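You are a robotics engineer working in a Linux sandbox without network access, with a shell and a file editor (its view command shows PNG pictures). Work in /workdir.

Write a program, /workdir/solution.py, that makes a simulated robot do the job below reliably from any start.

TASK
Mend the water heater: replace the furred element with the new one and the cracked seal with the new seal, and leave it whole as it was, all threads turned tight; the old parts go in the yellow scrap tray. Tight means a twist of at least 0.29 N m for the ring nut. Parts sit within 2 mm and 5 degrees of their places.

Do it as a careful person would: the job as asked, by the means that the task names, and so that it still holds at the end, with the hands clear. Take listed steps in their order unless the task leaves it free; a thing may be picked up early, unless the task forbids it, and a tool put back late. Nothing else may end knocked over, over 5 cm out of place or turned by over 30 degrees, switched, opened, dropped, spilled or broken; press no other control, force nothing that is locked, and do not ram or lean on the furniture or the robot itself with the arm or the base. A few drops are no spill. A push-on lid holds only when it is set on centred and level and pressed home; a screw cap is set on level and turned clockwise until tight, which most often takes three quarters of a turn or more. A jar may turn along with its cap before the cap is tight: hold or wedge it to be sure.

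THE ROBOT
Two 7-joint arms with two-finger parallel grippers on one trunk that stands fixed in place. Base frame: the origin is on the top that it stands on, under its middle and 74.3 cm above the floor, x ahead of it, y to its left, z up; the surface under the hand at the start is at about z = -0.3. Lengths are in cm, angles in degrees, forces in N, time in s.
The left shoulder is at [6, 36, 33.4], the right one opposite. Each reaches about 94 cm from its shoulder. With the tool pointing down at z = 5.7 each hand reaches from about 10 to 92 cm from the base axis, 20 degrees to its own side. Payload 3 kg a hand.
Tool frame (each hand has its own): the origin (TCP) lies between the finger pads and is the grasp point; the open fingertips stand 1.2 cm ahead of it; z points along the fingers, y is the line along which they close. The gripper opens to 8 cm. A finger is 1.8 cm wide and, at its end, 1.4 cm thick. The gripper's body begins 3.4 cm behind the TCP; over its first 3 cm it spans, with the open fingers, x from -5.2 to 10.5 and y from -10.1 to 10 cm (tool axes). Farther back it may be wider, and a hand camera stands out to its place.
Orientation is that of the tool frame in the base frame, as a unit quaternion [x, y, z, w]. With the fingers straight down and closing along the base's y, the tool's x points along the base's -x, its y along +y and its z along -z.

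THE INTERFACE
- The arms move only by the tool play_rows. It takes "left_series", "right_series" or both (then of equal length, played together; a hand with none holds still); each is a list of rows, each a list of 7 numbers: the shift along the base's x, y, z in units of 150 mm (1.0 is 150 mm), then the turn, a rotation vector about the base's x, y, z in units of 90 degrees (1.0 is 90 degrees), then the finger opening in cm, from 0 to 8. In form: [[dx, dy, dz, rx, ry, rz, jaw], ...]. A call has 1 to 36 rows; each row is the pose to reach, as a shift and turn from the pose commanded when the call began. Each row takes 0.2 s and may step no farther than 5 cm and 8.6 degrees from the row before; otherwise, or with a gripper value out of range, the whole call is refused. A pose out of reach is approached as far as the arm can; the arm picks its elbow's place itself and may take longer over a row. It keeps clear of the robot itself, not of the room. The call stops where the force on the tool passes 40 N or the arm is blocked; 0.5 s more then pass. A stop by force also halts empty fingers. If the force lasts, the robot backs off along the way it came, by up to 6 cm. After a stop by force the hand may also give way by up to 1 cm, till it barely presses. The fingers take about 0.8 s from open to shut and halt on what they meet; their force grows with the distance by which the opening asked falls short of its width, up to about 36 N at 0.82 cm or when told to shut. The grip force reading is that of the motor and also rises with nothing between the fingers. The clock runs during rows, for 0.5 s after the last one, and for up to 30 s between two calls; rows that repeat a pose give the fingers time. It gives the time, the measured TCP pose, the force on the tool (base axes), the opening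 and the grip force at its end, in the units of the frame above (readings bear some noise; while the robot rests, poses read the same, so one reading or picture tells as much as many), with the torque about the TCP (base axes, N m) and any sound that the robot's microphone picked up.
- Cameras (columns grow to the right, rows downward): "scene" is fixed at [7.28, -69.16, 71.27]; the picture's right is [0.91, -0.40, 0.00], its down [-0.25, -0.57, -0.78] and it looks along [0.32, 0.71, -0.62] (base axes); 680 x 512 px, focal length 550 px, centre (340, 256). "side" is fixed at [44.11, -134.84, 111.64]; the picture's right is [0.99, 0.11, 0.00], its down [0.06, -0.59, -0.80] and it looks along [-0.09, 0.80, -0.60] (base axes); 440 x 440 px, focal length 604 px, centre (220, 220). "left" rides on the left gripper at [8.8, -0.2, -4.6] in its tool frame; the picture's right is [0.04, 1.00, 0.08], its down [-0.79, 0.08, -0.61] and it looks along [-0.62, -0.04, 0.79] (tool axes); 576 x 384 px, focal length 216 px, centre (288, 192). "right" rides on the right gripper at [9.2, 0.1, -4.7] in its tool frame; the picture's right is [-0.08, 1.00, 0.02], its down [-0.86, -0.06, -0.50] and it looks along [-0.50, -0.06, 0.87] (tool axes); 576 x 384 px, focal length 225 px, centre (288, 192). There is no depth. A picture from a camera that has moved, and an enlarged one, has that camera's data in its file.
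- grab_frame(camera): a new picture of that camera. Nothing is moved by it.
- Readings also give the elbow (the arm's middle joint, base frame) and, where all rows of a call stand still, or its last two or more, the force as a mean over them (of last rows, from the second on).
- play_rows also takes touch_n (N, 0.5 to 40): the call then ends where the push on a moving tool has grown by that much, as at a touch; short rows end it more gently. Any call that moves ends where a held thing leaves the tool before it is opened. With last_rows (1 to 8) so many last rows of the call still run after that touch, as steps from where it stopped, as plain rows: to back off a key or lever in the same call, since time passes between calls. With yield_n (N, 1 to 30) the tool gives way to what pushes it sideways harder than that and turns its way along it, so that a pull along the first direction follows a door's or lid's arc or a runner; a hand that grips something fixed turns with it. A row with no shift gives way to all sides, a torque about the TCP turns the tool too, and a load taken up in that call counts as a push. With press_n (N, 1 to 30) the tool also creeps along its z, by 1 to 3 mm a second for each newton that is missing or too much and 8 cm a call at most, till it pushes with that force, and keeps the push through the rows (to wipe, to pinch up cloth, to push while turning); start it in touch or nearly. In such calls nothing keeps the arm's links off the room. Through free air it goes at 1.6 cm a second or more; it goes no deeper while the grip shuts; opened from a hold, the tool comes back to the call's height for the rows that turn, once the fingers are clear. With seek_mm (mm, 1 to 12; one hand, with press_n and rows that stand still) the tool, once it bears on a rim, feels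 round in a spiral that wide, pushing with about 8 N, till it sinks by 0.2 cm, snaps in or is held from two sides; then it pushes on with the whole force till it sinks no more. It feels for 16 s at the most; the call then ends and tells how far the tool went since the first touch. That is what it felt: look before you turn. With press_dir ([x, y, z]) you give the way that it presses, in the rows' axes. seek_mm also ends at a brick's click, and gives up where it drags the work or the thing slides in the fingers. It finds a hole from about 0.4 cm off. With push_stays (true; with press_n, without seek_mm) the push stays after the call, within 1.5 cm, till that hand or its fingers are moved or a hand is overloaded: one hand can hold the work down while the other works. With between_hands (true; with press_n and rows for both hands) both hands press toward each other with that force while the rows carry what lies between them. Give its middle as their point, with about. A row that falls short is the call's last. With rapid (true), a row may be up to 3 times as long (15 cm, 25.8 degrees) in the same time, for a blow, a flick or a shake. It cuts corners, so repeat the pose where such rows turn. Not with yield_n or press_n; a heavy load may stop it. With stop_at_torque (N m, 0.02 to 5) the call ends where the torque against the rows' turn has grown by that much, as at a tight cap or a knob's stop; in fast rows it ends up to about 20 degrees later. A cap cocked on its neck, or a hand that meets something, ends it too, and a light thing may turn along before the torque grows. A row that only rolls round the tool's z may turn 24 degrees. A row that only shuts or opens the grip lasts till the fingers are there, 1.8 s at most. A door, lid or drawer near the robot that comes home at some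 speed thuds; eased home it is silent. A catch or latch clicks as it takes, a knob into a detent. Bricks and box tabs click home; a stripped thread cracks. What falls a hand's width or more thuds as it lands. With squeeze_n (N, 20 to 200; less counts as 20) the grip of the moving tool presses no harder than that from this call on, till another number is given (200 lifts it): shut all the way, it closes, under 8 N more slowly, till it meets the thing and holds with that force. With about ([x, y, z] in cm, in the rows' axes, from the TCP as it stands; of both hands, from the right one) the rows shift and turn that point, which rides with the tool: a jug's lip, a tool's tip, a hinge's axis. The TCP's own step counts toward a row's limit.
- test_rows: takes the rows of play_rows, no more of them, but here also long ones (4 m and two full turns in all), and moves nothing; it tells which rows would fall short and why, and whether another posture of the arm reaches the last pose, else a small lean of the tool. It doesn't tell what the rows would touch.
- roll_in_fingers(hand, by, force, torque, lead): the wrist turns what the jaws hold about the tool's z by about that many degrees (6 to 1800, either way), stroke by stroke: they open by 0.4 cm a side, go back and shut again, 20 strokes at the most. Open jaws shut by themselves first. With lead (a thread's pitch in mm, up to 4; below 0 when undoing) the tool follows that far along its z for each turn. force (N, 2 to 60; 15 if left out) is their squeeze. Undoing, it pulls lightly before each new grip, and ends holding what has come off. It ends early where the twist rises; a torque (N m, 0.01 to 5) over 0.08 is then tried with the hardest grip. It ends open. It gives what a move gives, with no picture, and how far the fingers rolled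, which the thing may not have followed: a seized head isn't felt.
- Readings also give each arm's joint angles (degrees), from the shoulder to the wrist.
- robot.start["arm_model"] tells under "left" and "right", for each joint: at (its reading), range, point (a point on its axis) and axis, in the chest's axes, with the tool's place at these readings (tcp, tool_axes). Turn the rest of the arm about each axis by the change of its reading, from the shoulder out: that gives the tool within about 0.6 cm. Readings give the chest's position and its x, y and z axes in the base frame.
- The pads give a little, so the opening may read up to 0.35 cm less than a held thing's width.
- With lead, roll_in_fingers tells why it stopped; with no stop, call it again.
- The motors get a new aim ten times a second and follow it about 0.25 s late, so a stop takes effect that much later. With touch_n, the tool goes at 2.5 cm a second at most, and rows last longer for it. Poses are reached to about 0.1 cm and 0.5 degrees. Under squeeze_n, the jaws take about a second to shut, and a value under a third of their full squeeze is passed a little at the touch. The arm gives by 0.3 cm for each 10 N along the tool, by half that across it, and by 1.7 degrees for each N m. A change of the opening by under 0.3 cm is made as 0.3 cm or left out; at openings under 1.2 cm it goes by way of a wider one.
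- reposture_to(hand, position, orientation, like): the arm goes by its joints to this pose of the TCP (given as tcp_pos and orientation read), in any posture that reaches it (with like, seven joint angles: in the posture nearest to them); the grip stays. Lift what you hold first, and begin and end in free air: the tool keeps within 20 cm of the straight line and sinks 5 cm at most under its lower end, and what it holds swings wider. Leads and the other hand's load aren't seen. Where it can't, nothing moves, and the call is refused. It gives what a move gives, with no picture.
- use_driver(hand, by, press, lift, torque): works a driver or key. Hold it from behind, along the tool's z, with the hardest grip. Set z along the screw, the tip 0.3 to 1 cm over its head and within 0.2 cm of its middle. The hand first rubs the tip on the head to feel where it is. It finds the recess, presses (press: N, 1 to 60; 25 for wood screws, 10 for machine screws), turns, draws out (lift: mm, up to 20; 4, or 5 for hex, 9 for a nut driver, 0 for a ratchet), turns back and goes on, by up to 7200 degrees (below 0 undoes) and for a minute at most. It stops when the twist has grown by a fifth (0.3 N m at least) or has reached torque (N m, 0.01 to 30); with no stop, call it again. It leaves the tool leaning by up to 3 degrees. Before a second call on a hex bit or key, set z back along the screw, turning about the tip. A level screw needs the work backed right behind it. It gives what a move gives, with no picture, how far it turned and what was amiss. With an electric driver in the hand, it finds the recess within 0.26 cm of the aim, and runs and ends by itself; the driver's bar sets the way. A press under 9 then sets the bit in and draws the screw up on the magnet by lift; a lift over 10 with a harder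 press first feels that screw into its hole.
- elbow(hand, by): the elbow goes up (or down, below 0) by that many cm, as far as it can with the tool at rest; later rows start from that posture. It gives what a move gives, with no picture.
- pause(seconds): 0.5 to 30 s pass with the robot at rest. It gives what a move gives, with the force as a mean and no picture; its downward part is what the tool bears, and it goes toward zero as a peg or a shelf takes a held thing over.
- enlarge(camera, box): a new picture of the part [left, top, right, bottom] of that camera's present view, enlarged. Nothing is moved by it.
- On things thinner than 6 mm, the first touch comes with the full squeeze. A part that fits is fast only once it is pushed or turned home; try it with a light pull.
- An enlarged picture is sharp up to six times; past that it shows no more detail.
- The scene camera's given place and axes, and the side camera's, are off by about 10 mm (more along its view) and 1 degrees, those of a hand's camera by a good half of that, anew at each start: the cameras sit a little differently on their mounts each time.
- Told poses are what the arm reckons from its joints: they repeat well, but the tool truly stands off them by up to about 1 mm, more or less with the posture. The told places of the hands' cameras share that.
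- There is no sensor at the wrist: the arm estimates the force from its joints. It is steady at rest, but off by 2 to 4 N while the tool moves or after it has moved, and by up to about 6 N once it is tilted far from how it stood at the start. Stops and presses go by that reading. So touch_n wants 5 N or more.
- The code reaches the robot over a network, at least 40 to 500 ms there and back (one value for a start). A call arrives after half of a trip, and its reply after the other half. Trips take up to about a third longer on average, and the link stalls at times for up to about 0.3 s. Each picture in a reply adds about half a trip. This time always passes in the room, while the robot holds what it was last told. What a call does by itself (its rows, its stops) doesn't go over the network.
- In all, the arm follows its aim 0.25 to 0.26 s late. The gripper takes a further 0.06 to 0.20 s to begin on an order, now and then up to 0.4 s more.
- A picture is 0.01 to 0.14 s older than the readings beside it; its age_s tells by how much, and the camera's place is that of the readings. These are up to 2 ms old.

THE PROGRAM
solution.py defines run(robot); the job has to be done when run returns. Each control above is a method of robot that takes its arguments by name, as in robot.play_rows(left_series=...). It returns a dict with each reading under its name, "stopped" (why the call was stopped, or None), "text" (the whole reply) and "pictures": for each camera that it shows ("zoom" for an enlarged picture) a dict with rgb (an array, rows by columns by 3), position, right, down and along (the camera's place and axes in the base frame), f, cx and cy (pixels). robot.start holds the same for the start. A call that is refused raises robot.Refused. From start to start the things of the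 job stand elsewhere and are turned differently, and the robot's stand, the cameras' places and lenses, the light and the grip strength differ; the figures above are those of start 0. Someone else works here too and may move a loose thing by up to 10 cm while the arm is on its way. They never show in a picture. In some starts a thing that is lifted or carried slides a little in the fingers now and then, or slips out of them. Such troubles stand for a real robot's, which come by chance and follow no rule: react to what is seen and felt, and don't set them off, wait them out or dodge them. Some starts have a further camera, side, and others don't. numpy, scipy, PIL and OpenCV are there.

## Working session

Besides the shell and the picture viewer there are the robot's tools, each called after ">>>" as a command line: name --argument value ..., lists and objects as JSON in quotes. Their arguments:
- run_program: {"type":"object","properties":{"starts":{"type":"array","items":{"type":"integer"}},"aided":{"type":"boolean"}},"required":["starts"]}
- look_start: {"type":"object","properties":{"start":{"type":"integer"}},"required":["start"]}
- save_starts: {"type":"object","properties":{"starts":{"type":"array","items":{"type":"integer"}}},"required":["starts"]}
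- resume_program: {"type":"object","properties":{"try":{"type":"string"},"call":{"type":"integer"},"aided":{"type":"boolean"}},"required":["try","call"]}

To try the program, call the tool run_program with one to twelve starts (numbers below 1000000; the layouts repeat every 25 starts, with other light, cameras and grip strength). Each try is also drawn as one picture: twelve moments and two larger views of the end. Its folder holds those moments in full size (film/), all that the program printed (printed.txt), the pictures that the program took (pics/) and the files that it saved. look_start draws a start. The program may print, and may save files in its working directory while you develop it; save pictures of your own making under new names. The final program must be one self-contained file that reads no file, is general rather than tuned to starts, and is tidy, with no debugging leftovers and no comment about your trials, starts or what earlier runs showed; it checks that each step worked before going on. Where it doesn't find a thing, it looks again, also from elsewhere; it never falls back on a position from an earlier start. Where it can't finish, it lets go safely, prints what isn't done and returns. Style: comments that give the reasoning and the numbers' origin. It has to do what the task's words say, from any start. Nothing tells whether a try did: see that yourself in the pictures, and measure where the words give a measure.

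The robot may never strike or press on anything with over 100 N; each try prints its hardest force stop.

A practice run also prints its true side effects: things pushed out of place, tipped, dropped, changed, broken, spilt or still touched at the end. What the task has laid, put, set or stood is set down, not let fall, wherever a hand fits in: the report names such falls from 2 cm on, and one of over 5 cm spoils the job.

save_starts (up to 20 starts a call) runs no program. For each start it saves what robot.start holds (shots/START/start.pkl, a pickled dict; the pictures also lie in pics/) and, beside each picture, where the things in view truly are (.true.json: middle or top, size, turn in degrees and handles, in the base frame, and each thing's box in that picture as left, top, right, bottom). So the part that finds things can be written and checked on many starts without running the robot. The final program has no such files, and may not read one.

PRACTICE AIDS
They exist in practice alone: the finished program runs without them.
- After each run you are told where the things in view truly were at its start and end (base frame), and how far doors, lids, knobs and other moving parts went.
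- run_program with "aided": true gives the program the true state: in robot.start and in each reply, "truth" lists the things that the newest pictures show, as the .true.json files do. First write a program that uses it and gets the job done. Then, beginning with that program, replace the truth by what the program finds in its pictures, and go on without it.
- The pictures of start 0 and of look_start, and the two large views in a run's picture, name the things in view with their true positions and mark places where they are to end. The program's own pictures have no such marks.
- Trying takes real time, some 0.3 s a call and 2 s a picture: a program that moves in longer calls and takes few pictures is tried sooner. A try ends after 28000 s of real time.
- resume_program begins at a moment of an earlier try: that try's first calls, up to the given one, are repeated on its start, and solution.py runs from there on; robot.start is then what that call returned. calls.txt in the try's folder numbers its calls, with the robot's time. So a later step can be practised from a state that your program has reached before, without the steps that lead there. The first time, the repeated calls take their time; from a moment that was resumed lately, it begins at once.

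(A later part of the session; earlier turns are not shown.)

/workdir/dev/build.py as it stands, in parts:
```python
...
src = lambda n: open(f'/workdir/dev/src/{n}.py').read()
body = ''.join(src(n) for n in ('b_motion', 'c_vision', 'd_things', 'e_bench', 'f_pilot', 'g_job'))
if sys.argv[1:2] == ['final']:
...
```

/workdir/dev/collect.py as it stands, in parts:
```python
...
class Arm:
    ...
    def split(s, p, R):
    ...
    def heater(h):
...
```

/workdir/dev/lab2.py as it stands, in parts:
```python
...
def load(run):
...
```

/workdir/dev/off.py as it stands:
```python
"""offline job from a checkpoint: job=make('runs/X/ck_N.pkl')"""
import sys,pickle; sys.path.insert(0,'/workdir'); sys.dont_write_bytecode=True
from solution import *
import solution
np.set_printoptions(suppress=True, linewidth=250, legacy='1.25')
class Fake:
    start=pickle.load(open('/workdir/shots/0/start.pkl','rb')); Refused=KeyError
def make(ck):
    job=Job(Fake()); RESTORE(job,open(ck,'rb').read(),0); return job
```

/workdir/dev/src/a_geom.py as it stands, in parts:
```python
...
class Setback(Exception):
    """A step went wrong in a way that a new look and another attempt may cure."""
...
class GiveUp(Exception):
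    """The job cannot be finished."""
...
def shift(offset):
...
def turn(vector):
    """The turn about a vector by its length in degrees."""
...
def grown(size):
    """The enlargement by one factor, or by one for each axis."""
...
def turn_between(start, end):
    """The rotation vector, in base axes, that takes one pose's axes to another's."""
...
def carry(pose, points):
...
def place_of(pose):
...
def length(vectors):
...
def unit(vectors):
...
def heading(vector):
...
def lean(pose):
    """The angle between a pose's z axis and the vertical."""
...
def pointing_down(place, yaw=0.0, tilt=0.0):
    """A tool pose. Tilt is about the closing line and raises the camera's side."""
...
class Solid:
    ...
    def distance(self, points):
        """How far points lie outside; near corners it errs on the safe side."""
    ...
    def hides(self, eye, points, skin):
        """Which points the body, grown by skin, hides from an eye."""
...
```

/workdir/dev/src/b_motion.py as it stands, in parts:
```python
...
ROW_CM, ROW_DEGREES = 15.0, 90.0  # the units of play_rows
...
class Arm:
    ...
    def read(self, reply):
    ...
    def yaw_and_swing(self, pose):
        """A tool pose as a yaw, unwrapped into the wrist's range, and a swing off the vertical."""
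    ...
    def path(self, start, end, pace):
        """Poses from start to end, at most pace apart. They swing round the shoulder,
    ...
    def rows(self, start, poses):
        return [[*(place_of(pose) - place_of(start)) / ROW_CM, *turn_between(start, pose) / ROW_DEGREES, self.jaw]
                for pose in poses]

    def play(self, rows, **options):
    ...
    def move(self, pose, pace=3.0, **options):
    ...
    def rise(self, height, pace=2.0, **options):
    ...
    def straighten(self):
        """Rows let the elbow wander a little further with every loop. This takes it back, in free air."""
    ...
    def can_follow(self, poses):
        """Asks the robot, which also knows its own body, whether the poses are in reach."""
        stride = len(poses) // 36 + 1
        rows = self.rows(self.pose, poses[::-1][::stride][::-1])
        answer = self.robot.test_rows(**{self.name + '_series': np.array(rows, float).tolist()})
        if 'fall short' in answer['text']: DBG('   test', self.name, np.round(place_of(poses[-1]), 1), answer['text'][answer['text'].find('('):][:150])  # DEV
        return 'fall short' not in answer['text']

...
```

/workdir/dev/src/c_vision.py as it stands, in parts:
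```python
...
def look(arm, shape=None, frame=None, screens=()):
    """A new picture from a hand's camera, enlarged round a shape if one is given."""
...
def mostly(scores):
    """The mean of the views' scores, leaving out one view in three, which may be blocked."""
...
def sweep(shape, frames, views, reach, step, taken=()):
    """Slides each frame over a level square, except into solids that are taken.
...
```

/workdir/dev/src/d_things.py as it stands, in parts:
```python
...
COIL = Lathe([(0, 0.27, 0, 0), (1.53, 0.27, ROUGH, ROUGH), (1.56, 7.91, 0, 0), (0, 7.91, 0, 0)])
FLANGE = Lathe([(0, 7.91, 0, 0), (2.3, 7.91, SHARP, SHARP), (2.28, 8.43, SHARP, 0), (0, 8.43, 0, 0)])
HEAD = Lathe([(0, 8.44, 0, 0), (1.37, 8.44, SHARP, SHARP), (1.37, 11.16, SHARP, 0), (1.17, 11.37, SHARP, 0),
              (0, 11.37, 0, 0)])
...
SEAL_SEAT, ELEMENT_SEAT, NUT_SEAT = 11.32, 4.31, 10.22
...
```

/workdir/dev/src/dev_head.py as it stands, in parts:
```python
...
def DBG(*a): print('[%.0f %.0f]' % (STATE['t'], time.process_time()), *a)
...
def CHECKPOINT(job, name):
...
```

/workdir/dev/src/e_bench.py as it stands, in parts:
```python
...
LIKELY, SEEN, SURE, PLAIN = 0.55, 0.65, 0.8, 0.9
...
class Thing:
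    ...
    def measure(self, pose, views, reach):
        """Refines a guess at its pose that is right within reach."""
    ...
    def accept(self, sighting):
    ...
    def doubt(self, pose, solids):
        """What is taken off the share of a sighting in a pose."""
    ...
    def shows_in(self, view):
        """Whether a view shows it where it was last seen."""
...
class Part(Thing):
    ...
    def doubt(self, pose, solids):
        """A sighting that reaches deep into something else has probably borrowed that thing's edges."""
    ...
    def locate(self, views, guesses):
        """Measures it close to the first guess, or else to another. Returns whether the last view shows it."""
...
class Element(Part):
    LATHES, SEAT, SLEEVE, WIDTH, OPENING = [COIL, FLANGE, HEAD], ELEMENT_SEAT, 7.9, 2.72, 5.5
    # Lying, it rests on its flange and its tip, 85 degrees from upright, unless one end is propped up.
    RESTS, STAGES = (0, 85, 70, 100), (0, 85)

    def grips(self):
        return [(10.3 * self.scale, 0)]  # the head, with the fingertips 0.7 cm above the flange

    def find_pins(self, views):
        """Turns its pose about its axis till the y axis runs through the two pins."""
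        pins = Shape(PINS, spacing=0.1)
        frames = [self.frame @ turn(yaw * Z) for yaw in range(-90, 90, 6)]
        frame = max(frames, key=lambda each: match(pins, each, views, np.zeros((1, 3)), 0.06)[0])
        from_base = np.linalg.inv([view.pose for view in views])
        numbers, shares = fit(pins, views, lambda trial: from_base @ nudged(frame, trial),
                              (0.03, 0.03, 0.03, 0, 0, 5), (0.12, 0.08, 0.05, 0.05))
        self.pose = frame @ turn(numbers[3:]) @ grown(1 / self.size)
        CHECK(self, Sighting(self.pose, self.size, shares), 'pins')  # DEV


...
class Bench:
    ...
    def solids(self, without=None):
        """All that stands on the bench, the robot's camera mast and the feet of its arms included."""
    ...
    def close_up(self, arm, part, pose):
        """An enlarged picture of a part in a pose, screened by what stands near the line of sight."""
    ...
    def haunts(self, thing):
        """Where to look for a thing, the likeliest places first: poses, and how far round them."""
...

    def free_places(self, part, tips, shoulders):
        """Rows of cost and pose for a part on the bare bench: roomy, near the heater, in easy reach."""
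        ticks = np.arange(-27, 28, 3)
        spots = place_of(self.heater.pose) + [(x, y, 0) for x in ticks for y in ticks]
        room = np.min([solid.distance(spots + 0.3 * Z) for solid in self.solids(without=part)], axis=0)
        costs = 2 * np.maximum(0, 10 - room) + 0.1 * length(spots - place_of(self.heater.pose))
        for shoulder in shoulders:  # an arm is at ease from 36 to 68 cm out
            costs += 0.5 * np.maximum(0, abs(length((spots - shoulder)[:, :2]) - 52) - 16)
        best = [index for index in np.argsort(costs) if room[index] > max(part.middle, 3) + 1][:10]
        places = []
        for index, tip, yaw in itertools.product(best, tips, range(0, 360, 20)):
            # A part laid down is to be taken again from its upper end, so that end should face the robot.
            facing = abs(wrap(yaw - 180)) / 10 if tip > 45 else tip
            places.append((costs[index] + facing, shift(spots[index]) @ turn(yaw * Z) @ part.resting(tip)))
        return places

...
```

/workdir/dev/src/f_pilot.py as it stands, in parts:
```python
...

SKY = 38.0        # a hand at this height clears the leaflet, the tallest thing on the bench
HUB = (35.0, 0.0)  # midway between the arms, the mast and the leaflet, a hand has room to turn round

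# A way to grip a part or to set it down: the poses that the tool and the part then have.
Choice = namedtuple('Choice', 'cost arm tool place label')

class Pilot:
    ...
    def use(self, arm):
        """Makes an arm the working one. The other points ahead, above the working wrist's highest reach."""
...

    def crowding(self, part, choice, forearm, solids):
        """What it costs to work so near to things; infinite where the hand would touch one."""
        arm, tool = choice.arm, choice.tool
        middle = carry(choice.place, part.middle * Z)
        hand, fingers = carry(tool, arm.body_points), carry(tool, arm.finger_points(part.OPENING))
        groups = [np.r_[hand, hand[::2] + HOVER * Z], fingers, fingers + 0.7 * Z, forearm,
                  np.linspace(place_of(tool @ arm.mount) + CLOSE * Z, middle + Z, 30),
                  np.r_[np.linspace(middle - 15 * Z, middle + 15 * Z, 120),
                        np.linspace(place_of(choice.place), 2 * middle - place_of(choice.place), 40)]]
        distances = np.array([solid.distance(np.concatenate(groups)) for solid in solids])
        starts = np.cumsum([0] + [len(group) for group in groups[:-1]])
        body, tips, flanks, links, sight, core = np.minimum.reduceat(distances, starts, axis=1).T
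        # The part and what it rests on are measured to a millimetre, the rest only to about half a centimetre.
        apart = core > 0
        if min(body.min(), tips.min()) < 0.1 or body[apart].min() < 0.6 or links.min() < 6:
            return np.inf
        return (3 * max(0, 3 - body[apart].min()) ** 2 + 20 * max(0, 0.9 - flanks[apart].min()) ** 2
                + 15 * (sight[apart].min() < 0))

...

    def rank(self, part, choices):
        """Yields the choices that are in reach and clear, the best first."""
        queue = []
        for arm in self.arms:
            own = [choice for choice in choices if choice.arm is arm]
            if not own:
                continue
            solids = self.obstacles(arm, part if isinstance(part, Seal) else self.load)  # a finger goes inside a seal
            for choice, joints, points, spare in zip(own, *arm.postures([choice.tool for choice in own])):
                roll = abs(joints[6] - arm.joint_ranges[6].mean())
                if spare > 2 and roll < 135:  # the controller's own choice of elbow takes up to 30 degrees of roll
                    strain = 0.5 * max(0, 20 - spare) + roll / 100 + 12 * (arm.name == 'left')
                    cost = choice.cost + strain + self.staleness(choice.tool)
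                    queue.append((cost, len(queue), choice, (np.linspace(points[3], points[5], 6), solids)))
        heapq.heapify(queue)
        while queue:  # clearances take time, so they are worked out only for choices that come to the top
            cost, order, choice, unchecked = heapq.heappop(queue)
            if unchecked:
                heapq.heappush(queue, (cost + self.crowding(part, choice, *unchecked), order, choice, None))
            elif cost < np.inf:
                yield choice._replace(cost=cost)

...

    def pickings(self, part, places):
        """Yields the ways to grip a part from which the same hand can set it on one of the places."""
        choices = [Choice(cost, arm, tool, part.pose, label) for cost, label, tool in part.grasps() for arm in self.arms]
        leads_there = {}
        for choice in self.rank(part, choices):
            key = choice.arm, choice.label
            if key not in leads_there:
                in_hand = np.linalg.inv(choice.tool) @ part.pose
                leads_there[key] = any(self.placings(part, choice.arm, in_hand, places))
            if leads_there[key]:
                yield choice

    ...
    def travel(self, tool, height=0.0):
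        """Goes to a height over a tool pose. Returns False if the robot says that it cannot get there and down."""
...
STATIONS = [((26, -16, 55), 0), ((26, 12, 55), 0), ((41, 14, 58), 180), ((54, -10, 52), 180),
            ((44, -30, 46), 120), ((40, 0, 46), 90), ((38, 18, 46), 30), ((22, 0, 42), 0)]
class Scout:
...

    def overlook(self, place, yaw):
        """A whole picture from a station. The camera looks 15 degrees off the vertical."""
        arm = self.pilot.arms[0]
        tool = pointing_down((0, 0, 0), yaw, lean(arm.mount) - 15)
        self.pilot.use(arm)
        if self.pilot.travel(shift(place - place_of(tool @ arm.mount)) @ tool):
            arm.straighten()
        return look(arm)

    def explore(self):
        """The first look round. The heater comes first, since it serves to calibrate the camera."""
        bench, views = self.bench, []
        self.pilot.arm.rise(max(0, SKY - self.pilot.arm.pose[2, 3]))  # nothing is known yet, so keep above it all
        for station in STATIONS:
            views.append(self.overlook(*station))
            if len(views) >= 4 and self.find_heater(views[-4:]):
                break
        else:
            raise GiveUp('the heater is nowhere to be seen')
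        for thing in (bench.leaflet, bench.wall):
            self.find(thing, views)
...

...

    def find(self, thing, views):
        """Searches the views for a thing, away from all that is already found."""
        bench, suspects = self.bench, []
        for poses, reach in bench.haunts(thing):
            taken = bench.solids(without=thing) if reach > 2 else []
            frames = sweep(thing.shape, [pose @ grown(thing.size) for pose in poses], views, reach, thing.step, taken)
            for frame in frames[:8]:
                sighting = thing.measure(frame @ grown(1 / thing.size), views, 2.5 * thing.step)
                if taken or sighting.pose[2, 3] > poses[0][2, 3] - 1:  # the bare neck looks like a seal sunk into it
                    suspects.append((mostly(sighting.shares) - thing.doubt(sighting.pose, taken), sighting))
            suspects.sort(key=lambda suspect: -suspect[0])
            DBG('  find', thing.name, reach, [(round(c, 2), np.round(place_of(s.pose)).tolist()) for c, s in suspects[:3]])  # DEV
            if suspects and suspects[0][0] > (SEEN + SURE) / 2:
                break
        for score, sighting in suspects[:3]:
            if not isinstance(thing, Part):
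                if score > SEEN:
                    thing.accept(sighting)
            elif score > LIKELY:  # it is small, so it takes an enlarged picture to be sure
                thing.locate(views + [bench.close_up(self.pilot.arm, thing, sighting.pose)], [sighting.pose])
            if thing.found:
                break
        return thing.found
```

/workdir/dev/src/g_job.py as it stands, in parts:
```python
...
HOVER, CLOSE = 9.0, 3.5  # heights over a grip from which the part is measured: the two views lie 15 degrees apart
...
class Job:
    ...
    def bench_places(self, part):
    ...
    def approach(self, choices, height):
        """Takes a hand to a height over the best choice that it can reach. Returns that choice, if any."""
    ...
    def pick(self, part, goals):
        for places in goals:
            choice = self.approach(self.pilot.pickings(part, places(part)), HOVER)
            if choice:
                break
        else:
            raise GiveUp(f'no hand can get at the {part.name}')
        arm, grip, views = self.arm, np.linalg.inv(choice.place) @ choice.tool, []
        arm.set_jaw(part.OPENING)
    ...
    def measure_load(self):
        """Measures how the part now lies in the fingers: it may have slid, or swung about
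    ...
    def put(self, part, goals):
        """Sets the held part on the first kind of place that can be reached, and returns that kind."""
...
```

```bash
cd /workdir; cat > /tmp/e.py <<'E'
import sys; sys.path.insert(0,'dev'); from ed import sub
sub('b_motion','''        return [[*(place_of(pose) - place_of(start)) / ROW_CM, *turn_between(start, pose) / ROW_DEGREES, self.jaw]
                for pose in poses]
''','''        """The rows for poses. A turn that passes 180 degrees goes on counting, rather than flip its sign."""
        rows, spin = [], np.zeros(3)
        for pose in poses:
            short = turn_between(start, pose)
            spin = short if length(short - spin) < 180 else short - 360 * unit(short)
            rows.append(np.r_[place_of(pose - start) / ROW_CM, spin / ROW_DEGREES, self.jaw].tolist())
        return rows
''')
sub('b_motion','''        answer = self.robot.test_rows(**{self.name + '_series': np.array(rows, float).tolist()})''',
'''        answer = self.robot.test_rows(**{self.name + '_series': rows})''')
sub('e_bench','''[COIL, FLANGE, HEAD], ELEMENT_SEAT, 7.9, 2.72, 5.5''','''[COIL, FLANGE, HEAD], ELEMENT_SEAT, 7.9, 2.85, 5.5''')
sub('e_bench','''        return [(10.3 * self.scale, 0)]  # the head, with the fingertips 0.7 cm above the flange
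''','''        # By the head, with the fingertips 0.7 cm above the flange. The coil serves to fetch it out of a corner.
        return [(height * self.scale, 0) for height in (10.3, 6.0, 2.5)]
''')
sub('e_bench','''        costs = 2 * np.maximum(0, 10 - room) + 0.1 * length(spots - place_of(self.heater.pose))
        for shoulder in shoulders:  # an arm is at ease from 36 to 68 cm out
            costs += 0.5 * np.maximum(0, abs(length((spots - shoulder)[:, :2]) - 52) - 16)
''','''        # The gripper needs 10 cm, and the part may be pushed about by as much again.
        costs = 0.1 * np.maximum(0, 20 - room) ** 2 + 0.1 * length(spots - place_of(self.heater.pose))
        for shoulder in shoulders:  # an arm is at ease from 36 to 76 cm out
            costs += np.maximum(0, abs(length((spots - shoulder)[:, :2]) - 56) - 20)
''')
sub('e_bench','''    def free_places(self''','''    def settle(self, part):
        """From afar, lean and height are unsure: a small lean is taken for none, and no part sinks into the bench."""
        if lean(part.pose) < 8:
            part.pose = shift(place_of(part.pose))
        part.pose = shift(max(0, self.level - carry(part.pose, part.hull)[:, 2].min()) * Z) @ part.pose

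    def free_places(self''')
sub('f_pilot','''    def crowding(self, part, choice, forearm, solids):
        """What it costs to work so near to things; infinite where the hand would touch one."""''','''    def crowding(self, part, choice, margin, forearm, solids):
        """What it costs to work so near to things; infinite where the hand would come within a margin of one."""''')
sub('f_pilot','''        # The part and what it rests on are measured to a millimetre, the rest only to about half a centimetre.
        apart = core > 0
        if min(body.min(), tips.min()) < 0.1 or body[apart].min() < 0.6 or links.min() < 6:''','''        apart = core > 0  # neither the part itself nor what it rests on
        if min(body.min(), tips.min()) < NARROW or body[apart].min() < margin or links.min() < FOREARM + margin:''')
sub('f_pilot','''
# A way to grip a part''','''FOREARM = 5.4      # its radius
# Margins to keep: a part and what it rests on are measured to a millimetre, the rest to about half a centimetre.
NARROW, AMPLE = 0.1, 0.6

# A way to grip a part''')
sub('f_pilot','''SKY = 38.0        # a hand''','''SKY = 38.0         # a hand''')
sub('f_pilot','''    def rank(self, part, choices):''','''    def rank(self, part, choices, margin=AMPLE):''')
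sub('f_pilot','''                if spare > 2 and roll < 135:  # the controller's own choice of elbow takes up to 30 degrees of roll
                    strain = 0.5 * max(0, 20 - spare) + roll / 100 + 12 * (arm.name == 'left')
''','''                if spare > 2:  # of the wrist's 165 degrees each way, the controller's choice of elbow may take 30
                    strain = 0.5 * max(0, 20 - spare) + roll / 100 + max(0, roll - 130) + 12 * (arm.name == 'left')
''')
sub('f_pilot','''self.crowding(part, choice, *unchecked)''','''self.crowding(part, choice, margin, *unchecked)''')
sub('f_pilot','''    def pickings(self, part, places):''','''    def pickings(self, part, places, margin):''')
sub('f_pilot','''        for choice in self.rank(part, choices):''','''        for choice in self.rank(part, choices, margin):''')
sub('g_job','''        for places in goals:
            choice = self.approach(self.pilot.pickings(part, places(part)), HOVER)
            if choice:
                break
        else:
            raise GiveUp(f'no hand can get at the {part.name}')
''','''        """Grips a part so that it can go to the first possible kind of place, and lifts it free."""
        for margin, places in itertools.product((AMPLE, NARROW), goals):
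            choice = self.approach(self.pilot.pickings(part, places(part), margin), HOVER)
            if choice:
                break
        else:
            part.found = part in self.bench.stack  # a loose part is to be measured anew
            raise Setback(f'no hand can get at the {part.name}')
''')
sub('f_pilot','''    def overlook(self, place, yaw):
        """A whole picture from a station. The camera looks 15 degrees off the vertical."""
        arm = self.pilot.arms[0]
        tool = pointing_down((0, 0, 0), yaw, lean(arm.mount) - 15)
        self.pilot.use(arm)
        if self.pilot.travel(shift(place - place_of(tool @ arm.mount)) @ tool):
            arm.straighten()
        return look(arm)
''','''    def tour(self):
        """Yields a whole picture from each station in reach. The camera looks 15 degrees off the vertical."""
        arm = self.pilot.arms[0]
        self.pilot.use(arm)
        for place, yaw in STATIONS:
            tool = pointing_down((0, 0, 0), yaw, lean(arm.mount) - 15)
            if self.pilot.travel(shift(place - place_of(tool @ arm.mount)) @ tool):
                arm.straighten()
                yield look(arm)
''')
sub('f_pilot','''        for station in STATIONS:
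            views.append(self.overlook(*station))
            if len(views) >= 4 and''','''        for view in self.tour():
            views.append(view)
            if len(views) >= 4 and''')
sub('f_pilot','''        for station in STATIONS:
            views.append(self.overlook(*station))
            missing = [thing for thing in missing if not (thing.found and thing.shows_in(views[-1]))]''','''        for view in self.tour():
            views.append(view)
            missing = [thing for thing in missing if not (thing.found and thing.shows_in(view))]''')
s=open('dev/src/f_pilot.py').read(); i=s.index('    def find(self, thing, views):')
s=s[:i]+'''    def find(self, thing, views):
        """Searches the views for a thing, away from all that is already found."""
        suspects = []
        for poses, reach in self.bench.haunts(thing):
            fresh = self.search(thing, views, poses, reach)
            DBG('  find', thing.name, reach, [(round(c, 2), np.round(place_of(s.pose)).tolist()) for c, s in sorted(fresh, key=lambda e: -e[0])[:3]])  # DEV
            suspects += fresh
            # The heater is so rich in edges that no match on it ends the search.
            if reach > 2 and any(score > (SEEN + SURE) / 2 for score, _ in fresh):
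                break
        for score, sighting in sorted(suspects, key=lambda suspect: -suspect[0])[:3]:
            if isinstance(thing, Part) and score > LIKELY:
                self.confirm(thing, sighting, views)
            elif score > SEEN:
                thing.accept(sighting)
            if thing.found:
                break
        return thing.found

    def search(self, thing, views, poses, reach):
        """Rows of score and sighting for the best matches within reach of the poses."""
        taken = self.bench.solids(without=thing) if reach > 2 else []
        frames = sweep(thing.shape, [pose @ grown(thing.size) for pose in poses], views, reach, thing.step, taken)
        sightings = [thing.measure(frame @ grown(1 / thing.size), views, 2.5 * thing.step) for frame in frames[:8]]
        return [(mostly(sighting.shares) - thing.doubt(sighting.pose, taken), sighting) for sighting in sightings
                if taken or sighting.pose[2, 3] > poses[0][2, 3] - 1]  # the bare neck looks like a seal sunk into it

    def confirm(self, part, sighting, views):
        """A part is small, so it takes an enlarged picture to be sure of it: from here, or else from
        where it showed best."""
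        arm = self.pilot.arm
        for tool in (None, views[sighting.shares.argmax()].told @ np.linalg.inv(arm.mount)):
            if tool is None or (length(place_of(tool - arm.pose)) > 1 and self.pilot.travel(tool)):
                if part.locate(views + [self.bench.close_up(arm, part, sighting.pose)], [sighting.pose]):
                    self.bench.settle(part)
                    return
        part.missed_at.append(place_of(sighting.pose))
'''
open('dev/src/f_pilot.py','w').write(s)
E
python3 /tmp/e.py; python3 dev/build.py; cat > /tmp/t2.py <<'E'
import sys,time,glob; sys.path.insert(0,'dev')
from off import *
def plan(job,part,places):
    for margin,pl in itertools.product((AMPLE,NARROW),[places,job.bench_places,job.turning_places]):
        t=time.time(); r=list(itertools.islice(job.pilot.pickings(part,pl(part),margin),20))
        print(margin,pl.__name__,len(r),'%.1fs'%(time.time()-t),[(round(c.cost),c.arm.name,c.label,round(c.arm.yaw_and_swing(c.tool)[0])) for c in r[:3]])
        if r: break
job=make('runs/061_start128/ck_251.pkl'); b=job.bench
b.stand.pose=shift((37.06,-24.9,-0.73))
D=pickle.load(open('runs/061_start128/data.pkl','rb'))
part=b.new_element; part.found=True; part.pose=D[80]['fits'][-1][1]@grown(1/part.size)
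plan(job,part,job.heater_places)
job=make('runs/061_start146/ck_241.pkl'); b=job.bench
part=b.nut; part.found=True; part.pose=shift((50.5,-3.2,-0.15)); plan(job,part,job.heater_places)
job=make('runs/061_start134/ck_189.pkl'); b=job.bench; b.settle(b.new_seal); plan(job,b.new_seal,job.heater_places)
plan(job,b.new_element,job.heater_places)
for d in sorted(glob.glob('runs/058*')):
    cks=sorted(glob.glob(d+'/ck_*.pkl'),key=lambda f:int(f.split('_')[-1][:-4]))
    job=make(cks[0]); b=job.bench; c,p=min(job.bench_places(b.nut),key=lambda e:e[0]); print(d,round(c,1),place_of(p).round(),'heater',place_of(b.heater.pose).round(),'room %.1f'%min(s.distance(place_of(p)+0.3*Z) for s in b.solids(b.nut)))
E
python3 /tmp/t2.py
```

```text
1651 lines
0.6 heater_places 0 0.6s []
0.6 bench_places 0 0.6s []
0.6 turning_places 5 0.8s [(20, 'left', (2, 90), -125), (25, 'left', (1, 110), -125), (28, 'right', (0, -100), 55)]
0.6 heater_places 0 7.3s []
0.6 bench_places 0 5.6s []
0.6 turning_places 0 7.2s []
0.1 heater_places 12 6.3s [(24, 'right', (0, -20), 90), (25, 'right', (1, -20), 90), (25, 'right', (0, -10), 90)]
0.6 heater_places 20 2.1s [(2, 'right', (2, 0), 120), (2, 'right', (2, 0), 45), (3, 'right', (2, 0), 30)]
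0.6 heater_places 4 1.2s [(5, 'right', (0, 70), 160), (7, 'right', (0, -60), -20), (7, 'right', (0, 60), 160)]
runs/058_start126 6.9 [60. -8. -0.] heater [36.  7. -0.] room 13.6
runs/058_start128 4.8 [ 56. -17.  -1.] heater [ 32. -11.  -1.] room 15.2
runs/058_start130 8.0 [18. -0. -0.] heater [36. -3. -0.] room 12.1
runs/058_start131 6.3 [ 41. -30.  -1.] heater [35. -3. -1.] room 14.5
runs/058_start132 13.2 [ 56. -10.  -1.] heater [29. -4. -1.] room 9.8
runs/058_start133 5.8 [56.  0.  0.] heater [32.  0.  0.] room 14.1
runs/058_start134 7.6 [52. -4. -0.] heater [31. -7. -0.] room 12.6
runs/058_start135 5.2 [56.  7. -1.] heater [32.  7. -1.] room 14.7
runs/058_start138 6.3 [ 57. -20.  -0.] heater [33. -5. -0.] room 14.1
runs/058_start143 8.0 [18.  1. -1.] heater [36.  7. -1.] room 12.2
runs/058_start144 5.3 [ 51. -13.  -1.] heater [ 27. -10.  -1.] room 14.6
runs/058_start146 9.8 [ 57. -22.  -0.] heater [33.  5. -0.] room 12.8
```

```bash
cd /workdir; python3 dev/build.py runs/061_start128/ck_251.pkl
```

```text
1652 lines
```

>>> resume_program --try "061_start128" --call 251 --aided true

```text
start 128: the program ran to its end; ended at 605 s after 71 calls; force stops 0; side effects: wj ht element is still touched; picture: runs/062_start128/film.png
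truly, at the start (base frame, cm): new seal middle [21.0, -6.0, -0.3], turned 63.0 degrees; new element middle [24.8, -36.5, 5.0], turned -159.0 degrees; ring nut middle [32.3, -11.0, 10.6], turned -94.0 degrees; furred element middle [32.3, -11.0, 9.2], turned -94.0 degrees; yellow scrap tray top [22.6, 15.8, -0.4], turned -69.0 degrees; leaflet middle [59.4, 20.7, 12.6], turned -91.0 degrees; element stand middle [35.0, -27.1, 3.5], turned -41.0 degrees
truly, at the end (base frame, cm): new seal middle [32.4, -11.0, 10.9], turned 17.0 degrees; new element middle [16.9, -8.4, 3.2], turned -108.0 degrees; ring nut middle [50.4, -14.0, 0.8], turned -132.0 degrees; furred element middle [27.3, 19.4, 5.4], turned -9.0 degrees; cracked seal middle [21.0, 13.0, 0.1], turned 9.0 degrees; yellow scrap tray top [22.7, 15.8, -0.4], turned -69.0 degrees; yellow scrap tray middle [22.7, 15.8, 0.7], turned -69.0 degrees; element stand middle [37.1, -24.7, 3.5], turned -78.0 degrees
CRASH               ~~~~~~~~~~~~~~~~~~^^^^^^^^^^^^^^^^^^^^^^^^^^^^^^^^^^^^^^^^^^^^^^^^^^^^^^^^^^^^^^
  File "solution.py", line 537, in nearest_edges
    profile = profile + cv2.remap(self.image, np.float32(spots), None, cv2.INTER_CUBIC,
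                        ~~~~~~~~~^^^^^^^^^^^^^^^^^^^^^^^^^^^^^^^^^^^^^^^^^^^^^^^^^^^^^^
                                  borderMode=cv2.BORDER_REPLICATE) / 3
                                  ^^^^^^^^^^^^^^^^^^^^^^^^^^^^^^^^
cv2.error: OpenCV(4.12.0) /io/opencv/modules/imgproc/src/imgwarp.cpp:1703: error: (-215:Assertion failed) !_map1.empty() in function 'remap'


[605 11] end elbow (36.31, 598.1) press None
```

```bash
cd /workdir; grep -v "^\[[0-9 ]*\]       [rl] " runs/062_start128/log.txt | cut -c1-200 | head -70
```

```text
[461 1] == fit the new element call 251
[471 1]    straighten left [-18. -22.  20. 133.   8.  68.  -2.] [  2. -20.   2. 133.   1.  68.   4.]
[482 1]   survey 1 ['element stand', 'new element']
[486 1]   survey 2 ['element stand', 'new element']
[494 1]    straighten right [  18.   -4.   46.   98.  -14.   77. -114.] [  34.   -3.   30.   98.  -15.   77. -113.]
[495 1]   survey 3 ['element stand', 'new element']
[499 1]   survey 4 ['element stand', 'new element']
[499 1]   find element stand 15 [(0.96, [37.0, -25.0, -1.0])]
[499 1]   saw#3 element stand  [ 37.09 -24.81  -0.73] lean 0.0 yaw 0.0 s 0.960 [0.98 0.9  0.93 0.97] ERR [-0.01 -0.11 -4.23] tilt 0 dyaw -12.0
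[499 2]   find new element 1.5 [(0.64, [32.0, -10.0, 3.0]), (0.59, [32.0, -11.0, 5.0]), (0.47, [32.0, -11.0, 11.0])]
[499 2]   find new element 15 [(0.37, [18.0, -32.0, -1.0])]
[499 4]   find new element 15 [(0.91, [25.0, -36.0, 1.0]), (0.72, [33.0, -23.0, 1.0]), (0.65, [27.0, -36.0, 1.0])]
[499 4]   saw#4 new element  [ 24.64 -35.87   0.79] lean 84.6 yaw 60.4 s 0.968 [0.8  0.78 0.94 0.93 0.97] ERR [-0.06 -0.15  0.02] tilt 85 dyaw 2.4
[527 6]   go left [ 26.  -33.9   1. ] [-124.0, array([-0.,  5.,  0.])] cost 21.7 (2, 90)
[530 6]   saw#5 new element  [ 24.57 -35.98   0.72] lean 84.7 yaw 60.6 s 0.968 [0.97] ERR [-0.12 -0.27 -0.07] tilt 85 dyaw 2.6
[532 6]   saw#6 new element  [ 24.56 -35.97   0.73] lean 84.7 yaw 60.6 s 0.968 [0.96 0.99] ERR [-0.13 -0.26 -0.06] tilt 85 dyaw 2.6
[535 6]    lower False 0.03
[539 6]   saw#7 new element  [ 24.51 -35.97   2.76] lean 85.2 yaw 61.1 s 0.968 [0.97] ERR [-0.19 -0.25  0.02] tilt 85 dyaw 3.1
[539 6]    in hand [-0.03  0.01 -0.05] [-0.  -0.5 -0.2]
[553 6]   go left [20.2 -9.1  1. ] [-21.0, array([-0.,  5., -0.])] cost 30.9 None
[554 6]   saw#8 new element  [22.49 -9.88  3.83] lean 85.1 yaw 160.2 s 0.968 [0.99] ERR [ 0.24 -0.11 -0.01] tilt 85 dyaw -2.8
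[554 6]    in hand [ 0.01 -0.02 -0.03] [-0.  -0.1  0.1]
[559 6]    lower True -0.02
[563 6]   saw#9 new element  [ 22.36 -10.3    0.74] lean 84.7 yaw 160.0 s 0.968 [0.98] ERR [ 0.27 -0.06 -0.05] tilt 85 dyaw -3.0
[563 6] == fit the new element call 300
[570 6]    straighten left [-18. -22.  20. 133.   8.  68.  -2.] [  2. -20.   2. 133.   1.  67.   4.]
[581 6]   survey 1 []
[593 10]   go right [12.9 -7.1  1.7] [161.0, array([  0., -15.,   0.])] cost 8.8 (0, -100)
[596 10]   saw#11 new element  [ 22.32 -10.25   0.78] lean 84.5 yaw 160.1 s 0.968 [0.99] ERR [ 0.23 -0.02  0.01] tilt 85 dyaw -2.9
[598 10]   saw#12 new element  [ 22.32 -10.25   0.78] lean 84.5 yaw 160.1 s 0.968 [0.99 0.95] ERR [ 0.23 -0.01  0.01] tilt 85 dyaw -2.9
[601 10]    lower False 0.0
CRASH Traceback (most recent call last):
  File "solution.py", line 1648, in run
    try: job = Job(Spy(robot)); CK and RESTORE(job, *CK); PATCH(job); job.run()
                                                                      ~~~~~~~^^
  File "solution.py", line 1325, in run
    self.persist(*steps[0])
    ~~~~~~~~~~~~^^^^^^^^^^^
  File "solution.py", line 1338, in persist
    if attempt():
       ~~~~~~~^^
  File "solution.py", line 1319, in <lambda>
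    ('fit the new element', lambda: self.transfer(bench.new_element, self.heater_places)),
                                    ~~~~~~~~~~~~~^^^^^^^^^^^^^^^^^^^^^^^^^^^^^^^^^^^^^^^
  File "solution.py", line 1377, in transfer
    self.measure_load()
    ~~~~~~~~~~~~~~~~~^^
  File "solution.py", line 1479, in measure_load
    seen = part.locate([self.bench.close_up(arm, part, part.pose)], [part.pose] + swings)
  File "solution.py", line 830, in locate
    best = best_of([guesses[0]] + [frame @ grown(1 / self.size) for frame in frames], 0.6, best)
  File "solution.py", line 824, in best_of
    return max([*known, *(self.measure(pose, views, reach) for pose in poses)], key=lambda each: each.shares[-1])
               ^^^^^^^^^^^^^^^^^^^^^^^^^^^^^^^^^^^^^^^^^^^^^^^^^^^^^^^^^^^^^^^
  File "solution.py", line 824, in <genexpr>
    return max([*known, *(self.measure(pose, views, reach) for pose in poses)], key=lambda each: each.shares[-1])
                          ~~~~~~~~~~~~^^^^^^^^^^^^^^^^^^^^
  File "solution.py", line 768, in measure
    numbers, shares = fit(self.shape, views, to_cameras, spreads, np.geomspace(reach, 0.1, 8))
                      ~~~^^^^^^^^^^^^^^^^^^^^^^^^^^^^^^^^^^^^^^^^^^^^^^^^^^^^^^^^^^^^^^^^^^^^^
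  File "solution.py", line 642, in fit
    sights = [Sight(view, shape, to_camera, reach) for view, to_camera in zip(views, to_cameras(amounts @ steps))]
              ~~~~~^^^^^^^^^^^^^^^^^^^^^^^^^^^^^^^
  File "solution.py", line 615, in __init__
    offsets, strengths = view.nearest_edges(pixels, normals, np.maximum((reach + tolerances) / grain, 3))
                         ~~~~~~~~~~~~~~~~~~^^^^^^^^^^^^^^^^^^^^^^^^^^^^^^^^^^^^^^^^^^^^^^^^^^^^^^^^^^^^^^
  File "solution.py", line 537, in nearest_edges
    profile = profile + cv2.remap(self.image, np.float32(spots), None, cv2.INTER_CUBIC,
                        ~~~~~~~~~^^^^^^^^^^^^^^^^^^^^^^^^^^^^^^^^^^^^^^^^^^^^^^^^^^^^^^
                                  borderMode=cv2.BORDER_REPLICATE) / 3
```

```bash
cd /workdir; cat > /tmp/e.py <<'E'
import sys; sys.path.insert(0,'dev'); from ed import sub
sub('c_vision','''        for lathe in self.lathes:
            rows = rows[~lathe.hides(eye, rows[:, :3])]
        for block in self.blocks:
            rows = rows[~block.hides(eye, rows[:, :3], -0.1)]
        rows = rows[length(np.cross(rows[:, 3:6], unit(eye - rows[:, :3]))) > 0.3]  # not seen end on
        return rows[:, :3], rows[:, 3:6], rows[:, 6]
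''','''        seen = length(np.cross(rows[:, 3:6], unit(eye - rows[:, :3]))) > 0.3  # not end on
        for lathe in self.lathes:
            seen[seen] = ~lathe.hides(eye, rows[seen, :3])
        for block in self.blocks:
            seen[seen] = ~block.hides(eye, rows[seen, :3], -0.1)
        seen[0] |= not seen.any()  # a wild guess may put the eye inside the shape; one point keeps the sums defined
        return rows[seen, :3], rows[seen, 3:6], rows[seen, 6]
''')
sub('g_job','''            except (Setback, self.robot.Refused) as setback:
''','''            except (Setback, self.robot.Refused, ValueError, cv2.error) as setback:  # the last two: a fit broke down
                if not isinstance(setback, Setback): print('Trying: CRASH', traceback.format_exc())  # DEV
''')
E
python3 /tmp/e.py; python3 dev/build.py runs/062_start128/ck_300.pkl
```

```text
1654 lines
```

>>> resume_program --try "062_start128" --call 300 --aided true

```text
start 128: the program ran to its end; ended at 763 s after 107 calls; force stops 0; side effects: none; picture: runs/063_start128/film.png
truly, at the start (base frame, cm): new seal middle [21.0, -6.0, -0.3], turned 63.0 degrees; new element middle [24.8, -36.5, 5.0], turned -159.0 degrees; ring nut middle [32.3, -11.0, 10.6], turned -94.0 degrees; furred element middle [32.3, -11.0, 9.2], turned -94.0 degrees; yellow scrap tray top [22.6, 15.8, -0.4], turned -69.0 degrees; leaflet middle [59.4, 20.7, 12.6], turned -91.0 degrees; element stand middle [35.0, -27.1, 3.5], turned -41.0 degrees
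truly, at the end (base frame, cm): new seal middle [32.4, -11.0, 10.9], turned 17.0 degrees; new element middle [47.2, -20.1, 1.3], turned 49.0 degrees; ring nut middle [55.0, -9.9, 0.8], turned -165.0 degrees; furred element middle [27.3, 19.4, 5.4], turned -9.0 degrees; cracked seal middle [21.0, 13.0, 0.1], turned 9.0 degrees; yellow scrap tray top [22.7, 15.8, -0.4], turned -69.0 degrees; element stand middle [37.1, -24.7, 3.5], turned -78.0 degrees
Trying again to fit the new element: stopped in row 9 (right hand): the held thing left the tool.
Trying again to fit the new element: stopped in row 12 (right hand): the held thing left the tool.
Stopped: there is no place to set the new element down. Not done: fit the new element; screw the ring nut on tight; see that the old parts are still i
[762 26] end elbow (36.29, 762.4) press None
```

```bash
cd /workdir; cat runs/063_start128/log.txt | cut -c1-200 | head -90
```

```text
[560 0] == fit the new element call 300
[568 0]    straighten left [-19. -22.  21. 133.   8.  68.  -3.] [  2. -20.   2. 133.   1.  68.   3.]
[580 0]   survey 1 ['leaflet', 'new element']
[584 0]    straighten right [14.  6. 44. 90. 11. 95. 58.] [27.  6. 30. 90. 12. 95. 57.]
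[585 0]   survey 2 ['new element']
[592 1]   survey 3 ['new element']
[596 1]   survey 4 ['new element']
[596 1]   find new element 1.5 [(0.66, [33.0, -10.0, 3.0]), (0.61, [32.0, -11.0, 5.0]), (0.49, [32.0, -12.0, 9.0])]
[596 1]   find new element 15 [(0.35, [8.0, -4.0, -1.0])]
[596 3]   find new element 15 [(0.88, [23.0, -9.0, 1.0]), (0.72, [13.0, -3.0, 1.0]), (0.66, [12.0, -5.0, 1.0])]
[596 4]   saw#4 new element  [22.73 -9.3   0.73] lean 84.6 yaw 156.1 s 0.968 [0.76 0.76 0.87 0.89 0.96] ERR [ 0.23  0.   -0.06] tilt 85 dyaw -7.9
[607 7]   go right [13.5 -5.7  1.7] [159.0, array([ 0.,  5., -0.])] cost 3.9 (0, -80)
[610 7]   saw#5 new element  [22.66 -9.46  0.75] lean 84.5 yaw 156.1 s 0.968 [0.96] ERR [ 0.19 -0.09 -0.03] tilt 85 dyaw -7.9
[613 7]   saw#6 new element  [22.65 -9.47  0.74] lean 84.6 yaw 156.1 s 0.968 [0.98 0.97] ERR [ 0.18 -0.1  -0.04] tilt 85 dyaw -7.9
[616 7]       r [13.5, -5.7, 1.67] F [0.4, 2.6, 0.6] T 0.01 gap 5.52 0.1 [ 38  20  24 158 -79  13 -19] [6.0]   
[616 7]    lower False -0.01
[620 7]       r [13.5, -5.69, 3.69] F [0.3, 3.0, -2.2] T -0.09 gap 2.6 24.8 [ 35  14  28 162 -67  12 -28] [25]   
[620 7]   saw#7 new element  [22.64 -9.52  2.89] lean 85.1 yaw 157.2 s 0.968 [0.92] ERR [ 0.18 -0.11  0.05] tilt 85 dyaw -5.8
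[620 7]    in hand [ 0.02  0.05 -0.11] [-0.1  0.5  0.4]
[623 7]       r [16.56, -5.62, 19.58] F [1.1, 2.4, 0.2] T -0.08 gap 0.0 18.0 [  45  -30   33  168   18   40 -100] [] the held thing left th ['heard: thud'] 
Trying again to fit the new element: stopped in row 9 (right hand): the held thing left the tool.
[630 7] == fit the new element call 336
[636 7]    straighten right [ -9. -36.  29. 123.  21. 106.  15.] [  6. -32.  19. 124.  16. 103.  22.]
[638 7]   survey 1 ['leaflet', 'new element']
[642 7]   survey 2 ['new element']
[649 7]    straighten right [   6.   -5.   57.   98.  -12.   77. -115.] [  34.   -3.   30.   98.  -15.   77. -113.]
[651 7]   survey 3 ['new element']
[655 7]   survey 4 ['new element']
[655 8]   find new element 1.5 [(0.61, [33.0, -10.0, 3.0]), (0.58, [32.0, -12.0, 8.0]), (0.58, [32.0, -11.0, 9.0])]
[655 8]   find new element 15 [(0.45, [16.0, -12.0, -0.0])]
[655 10]   find new element 15 [(0.85, [24.0, -14.0, 1.0]), (0.59, [32.0, -7.0, 1.0]), (0.51, [41.0, -11.0, 1.0])]
[655 10]   saw#12 new element  [ 24.07 -14.72   0.44] lean 83.4 yaw 167.1 s 0.968 [0.8  0.74 0.82 0.84 0.95] ERR [ 0.16  0.   -0.22] tilt 85 dyaw -8.9
[666 13]   go right [ 14.6 -11.8   1.9] [163.0, array([-0., 13., -0.])] cost 11.2 (0, -70)
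[669 13]   saw#13 new element  [ 24.13 -14.84   0.83] lean 84.6 yaw 168.1 s 0.968 [0.96] ERR [ 0.22 -0.08  0.05] tilt 85 dyaw -7.9
[671 13]   saw#14 new element  [ 24.14 -14.84   0.84] lean 84.6 yaw 168.1 s 0.968 [0.95 0.98] ERR [ 0.22 -0.07  0.06] tilt 85 dyaw -7.9
[674 13]       r [14.65, -11.83, 1.82] F [0.5, 2.6, 0.6] T -0.05 gap 5.44 0.1 [  16  -82  120  167  107   65 -131] [6.0]   
[674 13]    lower False 0.04
[678 13]       r [14.63, -11.83, 3.79] F [1.7, 2.8, -1.0] T -0.29 gap 2.6 24.9 [  18  -82  116  169  103   67 -131] [25]   
[678 13]   saw#15 new element  [ 24.08 -14.84   2.7 ] lean 84.4 yaw 168.3 s 0.968 [0.98] ERR [ 0.26 -0.08  0.03] tilt 84 dyaw -8.7
[678 13]    in hand [-0.03  0.01  0.07] [ 0.   0.1 -0. ]
[687 13]       r [53.38, -29.1, 21.7] F [-0.4, 2.4, 0.1] T 0.04 gap 0.0 19.4 [ -63   25   52  128   47   73 -138] [] the held thing left th ['heard: thud'] 
Trying again to fit the new element: stopped in row 12 (right hand): the held thing left the tool.
[692 13] == fit the new element call 370
[700 13]    straighten right [-54. -63.  47. 119.  38. 125. -14.] [  6. -32.  19. 124.  16. 104.  22.]
[703 13]   survey 1 ['leaflet', 'new element', 'ring nut']
[706 13]   survey 2 ['new element', 'ring nut']
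[714 13]    straighten right [   6.   -6.   56.   99.  -11.   76. -115.] [  34.   -3.   30.   98.  -15.   77. -113.]
[716 13]   survey 3 ['new element', 'ring nut']
[719 13]   survey 4 ['new element', 'ring nut']
[719 14]   find new element 1.5 [(0.62, [33.0, -10.0, 3.0]), (0.49, [32.0, -11.0, 11.0]), (0.44, [32.0, -12.0, 8.0])]
[719 15]   find new element 15 [(0.67, [47.0, -16.0, -1.0])]
[719 17]   find new element 15 [(0.86, [52.0, -23.0, 1.0]), (0.73, [43.0, -16.0, 2.0]), (0.73, [39.0, -21.0, 1.0])]
[719 19]   saw#20 new element  [ 51.87 -23.47   0.6 ] lean 83.6 yaw 143.6 s 0.968 [0.86 0.78 0.81 0.88 0.9 ] ERR [ 0.21 -0.12 -0.08] tilt 85 dyaw 4.6
[719 19]   find ring nut 1.5 [(0.67, [33.0, -11.0, 10.0]), (0.57, [33.0, -10.0, 11.0]), (0.43, [32.0, -11.0, 14.0])]
[719 19]   find ring nut 15 [(0.92, [55.0, -10.0, -1.0])]
[719 21]   saw#21 ring nut  [ 55.15 -10.03  -0.68] lean 2.6 yaw 0.0 s 0.968 [0.94 0.82 0.89 0.99 0.87] ERR [ 0.1  -0.08  0.03] tilt 0 dyaw 75.0
[735 24]   go right [ 50.  -21.9   1. ] [140.0, array([ 0., -6., -0.])] cost 6.7 (2, -90)
[738 24]   saw#22 new element  [ 51.94 -23.41   0.81] lean 84.4 yaw 144.1 s 0.968 [0.99] ERR [ 0.25 -0.07  0.04] tilt 85 dyaw 5.1
[740 25]   saw#23 new element  [ 51.92 -23.4    0.81] lean 84.6 yaw 144.2 s 0.968 [0.99 0.99] ERR [ 0.24 -0.07  0.03] tilt 85 dyaw 5.2
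[743 25]       r [50.11, -21.88, 1.04] F [-0.7, 1.4, 0.3] T 0.13 gap 5.48 0.2 [  14   27    3  139   10   17 -132] [6.0]   
[743 25]    lower False -0.0
[747 25]       r [50.09, -21.85, 2.99] F [1.2, 2.4, -2.6] T -0.06 gap 3.0 25.1 [  14   24    3  140    9   19 -131] [25]   
[747 25]   saw#24 new element  [ 51.3  -22.66   3.2 ] lean 120.5 yaw -40.9 s 0.968 [0.9] ERR [ 0.1   0.01 -2.8 ] tilt 85 dyaw 0.1
[747 25]    in hand [-0.96 -0.15 -0.34] [-0.3 35.9 -1.1]
Stopped: there is no place to set the new element down. Not done: fit the new element; screw the ring nut on tight; see that the old parts are still in the tray.
[752 26]       r [50.11, -21.89, 1.04] F [-0.7, 1.8, -1.3] T -0.06 gap 3.0 25.2 [  14   27    4  139    9   16 -132] [6.0] the force on the tool   
[752 26]    lower True 1.77
[754 26]       r [50.22, -21.83, 1.02] F [0.3, 1.0, 1.3] T 0.15 gap 3.0 24.9 [  14   28    4  139    9   16 -131] [6.0] the force on the tool   
[754 26]    lower True 1.75
[762 26] end elbow (36.29, 762.4) press None
```

View /workdir/runs/063_start128/film.png

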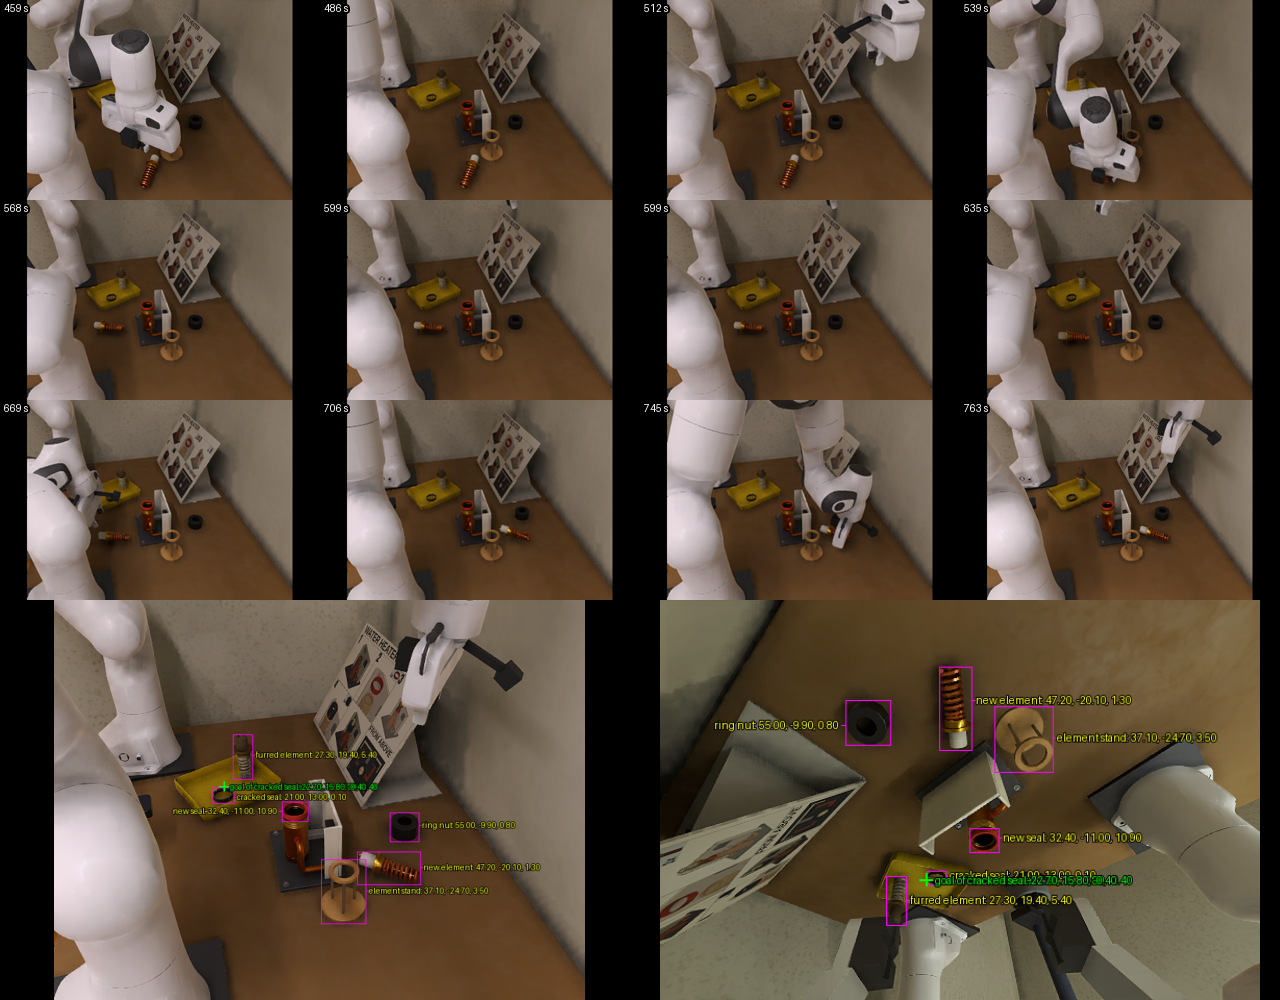

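```bash
cd /workdir; for d in runs/061* runs/058*; do echo $d $(grep -c Trying $d/log.txt) $(grep -m1 " gap 2\.[5-9]" $d/log.txt | sed 's/.*gap//' | cut -c1-10) $(grep "== fit the new element" $d/log.txt | sed 's/.*call//'); done; cat > /tmp/e.py <<'E'
import sys; sys.path.insert(0,'dev'); from ed import sub
sub('f_pilot','''        choices = [Choice(cost, arm, place @ grip, place, None) for cost, place in places]
''','''        # Where it is to lean or lie, it is turned about its axis till the fingers close level.
        spins = [turn((side - heading(grip[:, 1])) * Z) for side in (-90, 90)]
        places = [(cost, place @ spin) for cost, place in places for spin in (spins if lean(place) > 5 else [np.eye(4)])]
        choices = [Choice(cost, arm, place @ grip, place, None) for cost, place in places]
''')
E
python3 /tmp/e.py
```

```text
runs/061_start126 0 2.93 27.0 214
runs/061_start128 2 2.64 24.7 204 251
runs/061_start131 0 2.71 42.3 190 214 238
runs/061_start134 1 2.91 45.1
runs/061_start138 1 2.85 28.0 230
runs/061_start143 1 2.81 35.0 273
runs/061_start144 1 2.89 38.3 276 323
runs/061_start146 1 2.83 25.9 187
runs/058_start126 1 2.93 27.3
runs/058_start128 9 2.64 24.8
runs/058_start130 1 2.9 26.2 214
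runs/058_start131 10 2.71 41.8 197 202
runs/058_start132 1 2.84 37.7 191
runs/058_start133 0 2.73 30.5 190
runs/058_start134 8
runs/058_start135 0 2.86 41.4 166
runs/058_start138 9 2.85 27.7 194 198 202 206 210 214 218 222
runs/058_start143 1 2.81 35.0
runs/058_start144 9 2.87 38.1 275 279 283 287 291 295 299 303
runs/058_start146 8 2.83 26.1
```

```bash
cd /workdir; cat > /tmp/p.py <<'E'
def PATCH(job):
    b,P=job.bench,job.pilot; e=b.new_element
    def go():
        job.pick(e,[job.turning_places]); job.measure_load(); job.put(e,[job.turning_places])
        CHECKPOINT(job,'fit the new element')
        for k in range(2):
            job.pick(e,[job.bench_places]); job.measure_load()
            start=job.arm.pose
            for h in (4,4,4,4):
                job.arm.rise(h); job.measure_load()
            job.robot.pause(seconds=5); job.measure_load()
            for a in (30,-30,30,-30):
                job.arm.move(shift((0,a/4,0))@job.arm.pose@turn(a*Z),pace=2.5); job.measure_load()
            job.put(e,[job.turning_places,job.bench_places])
    job.run=go
E
python3 dev/build.py /tmp/p.py runs/061_start126/ck_214.pkl
```

```text
1672 lines
```

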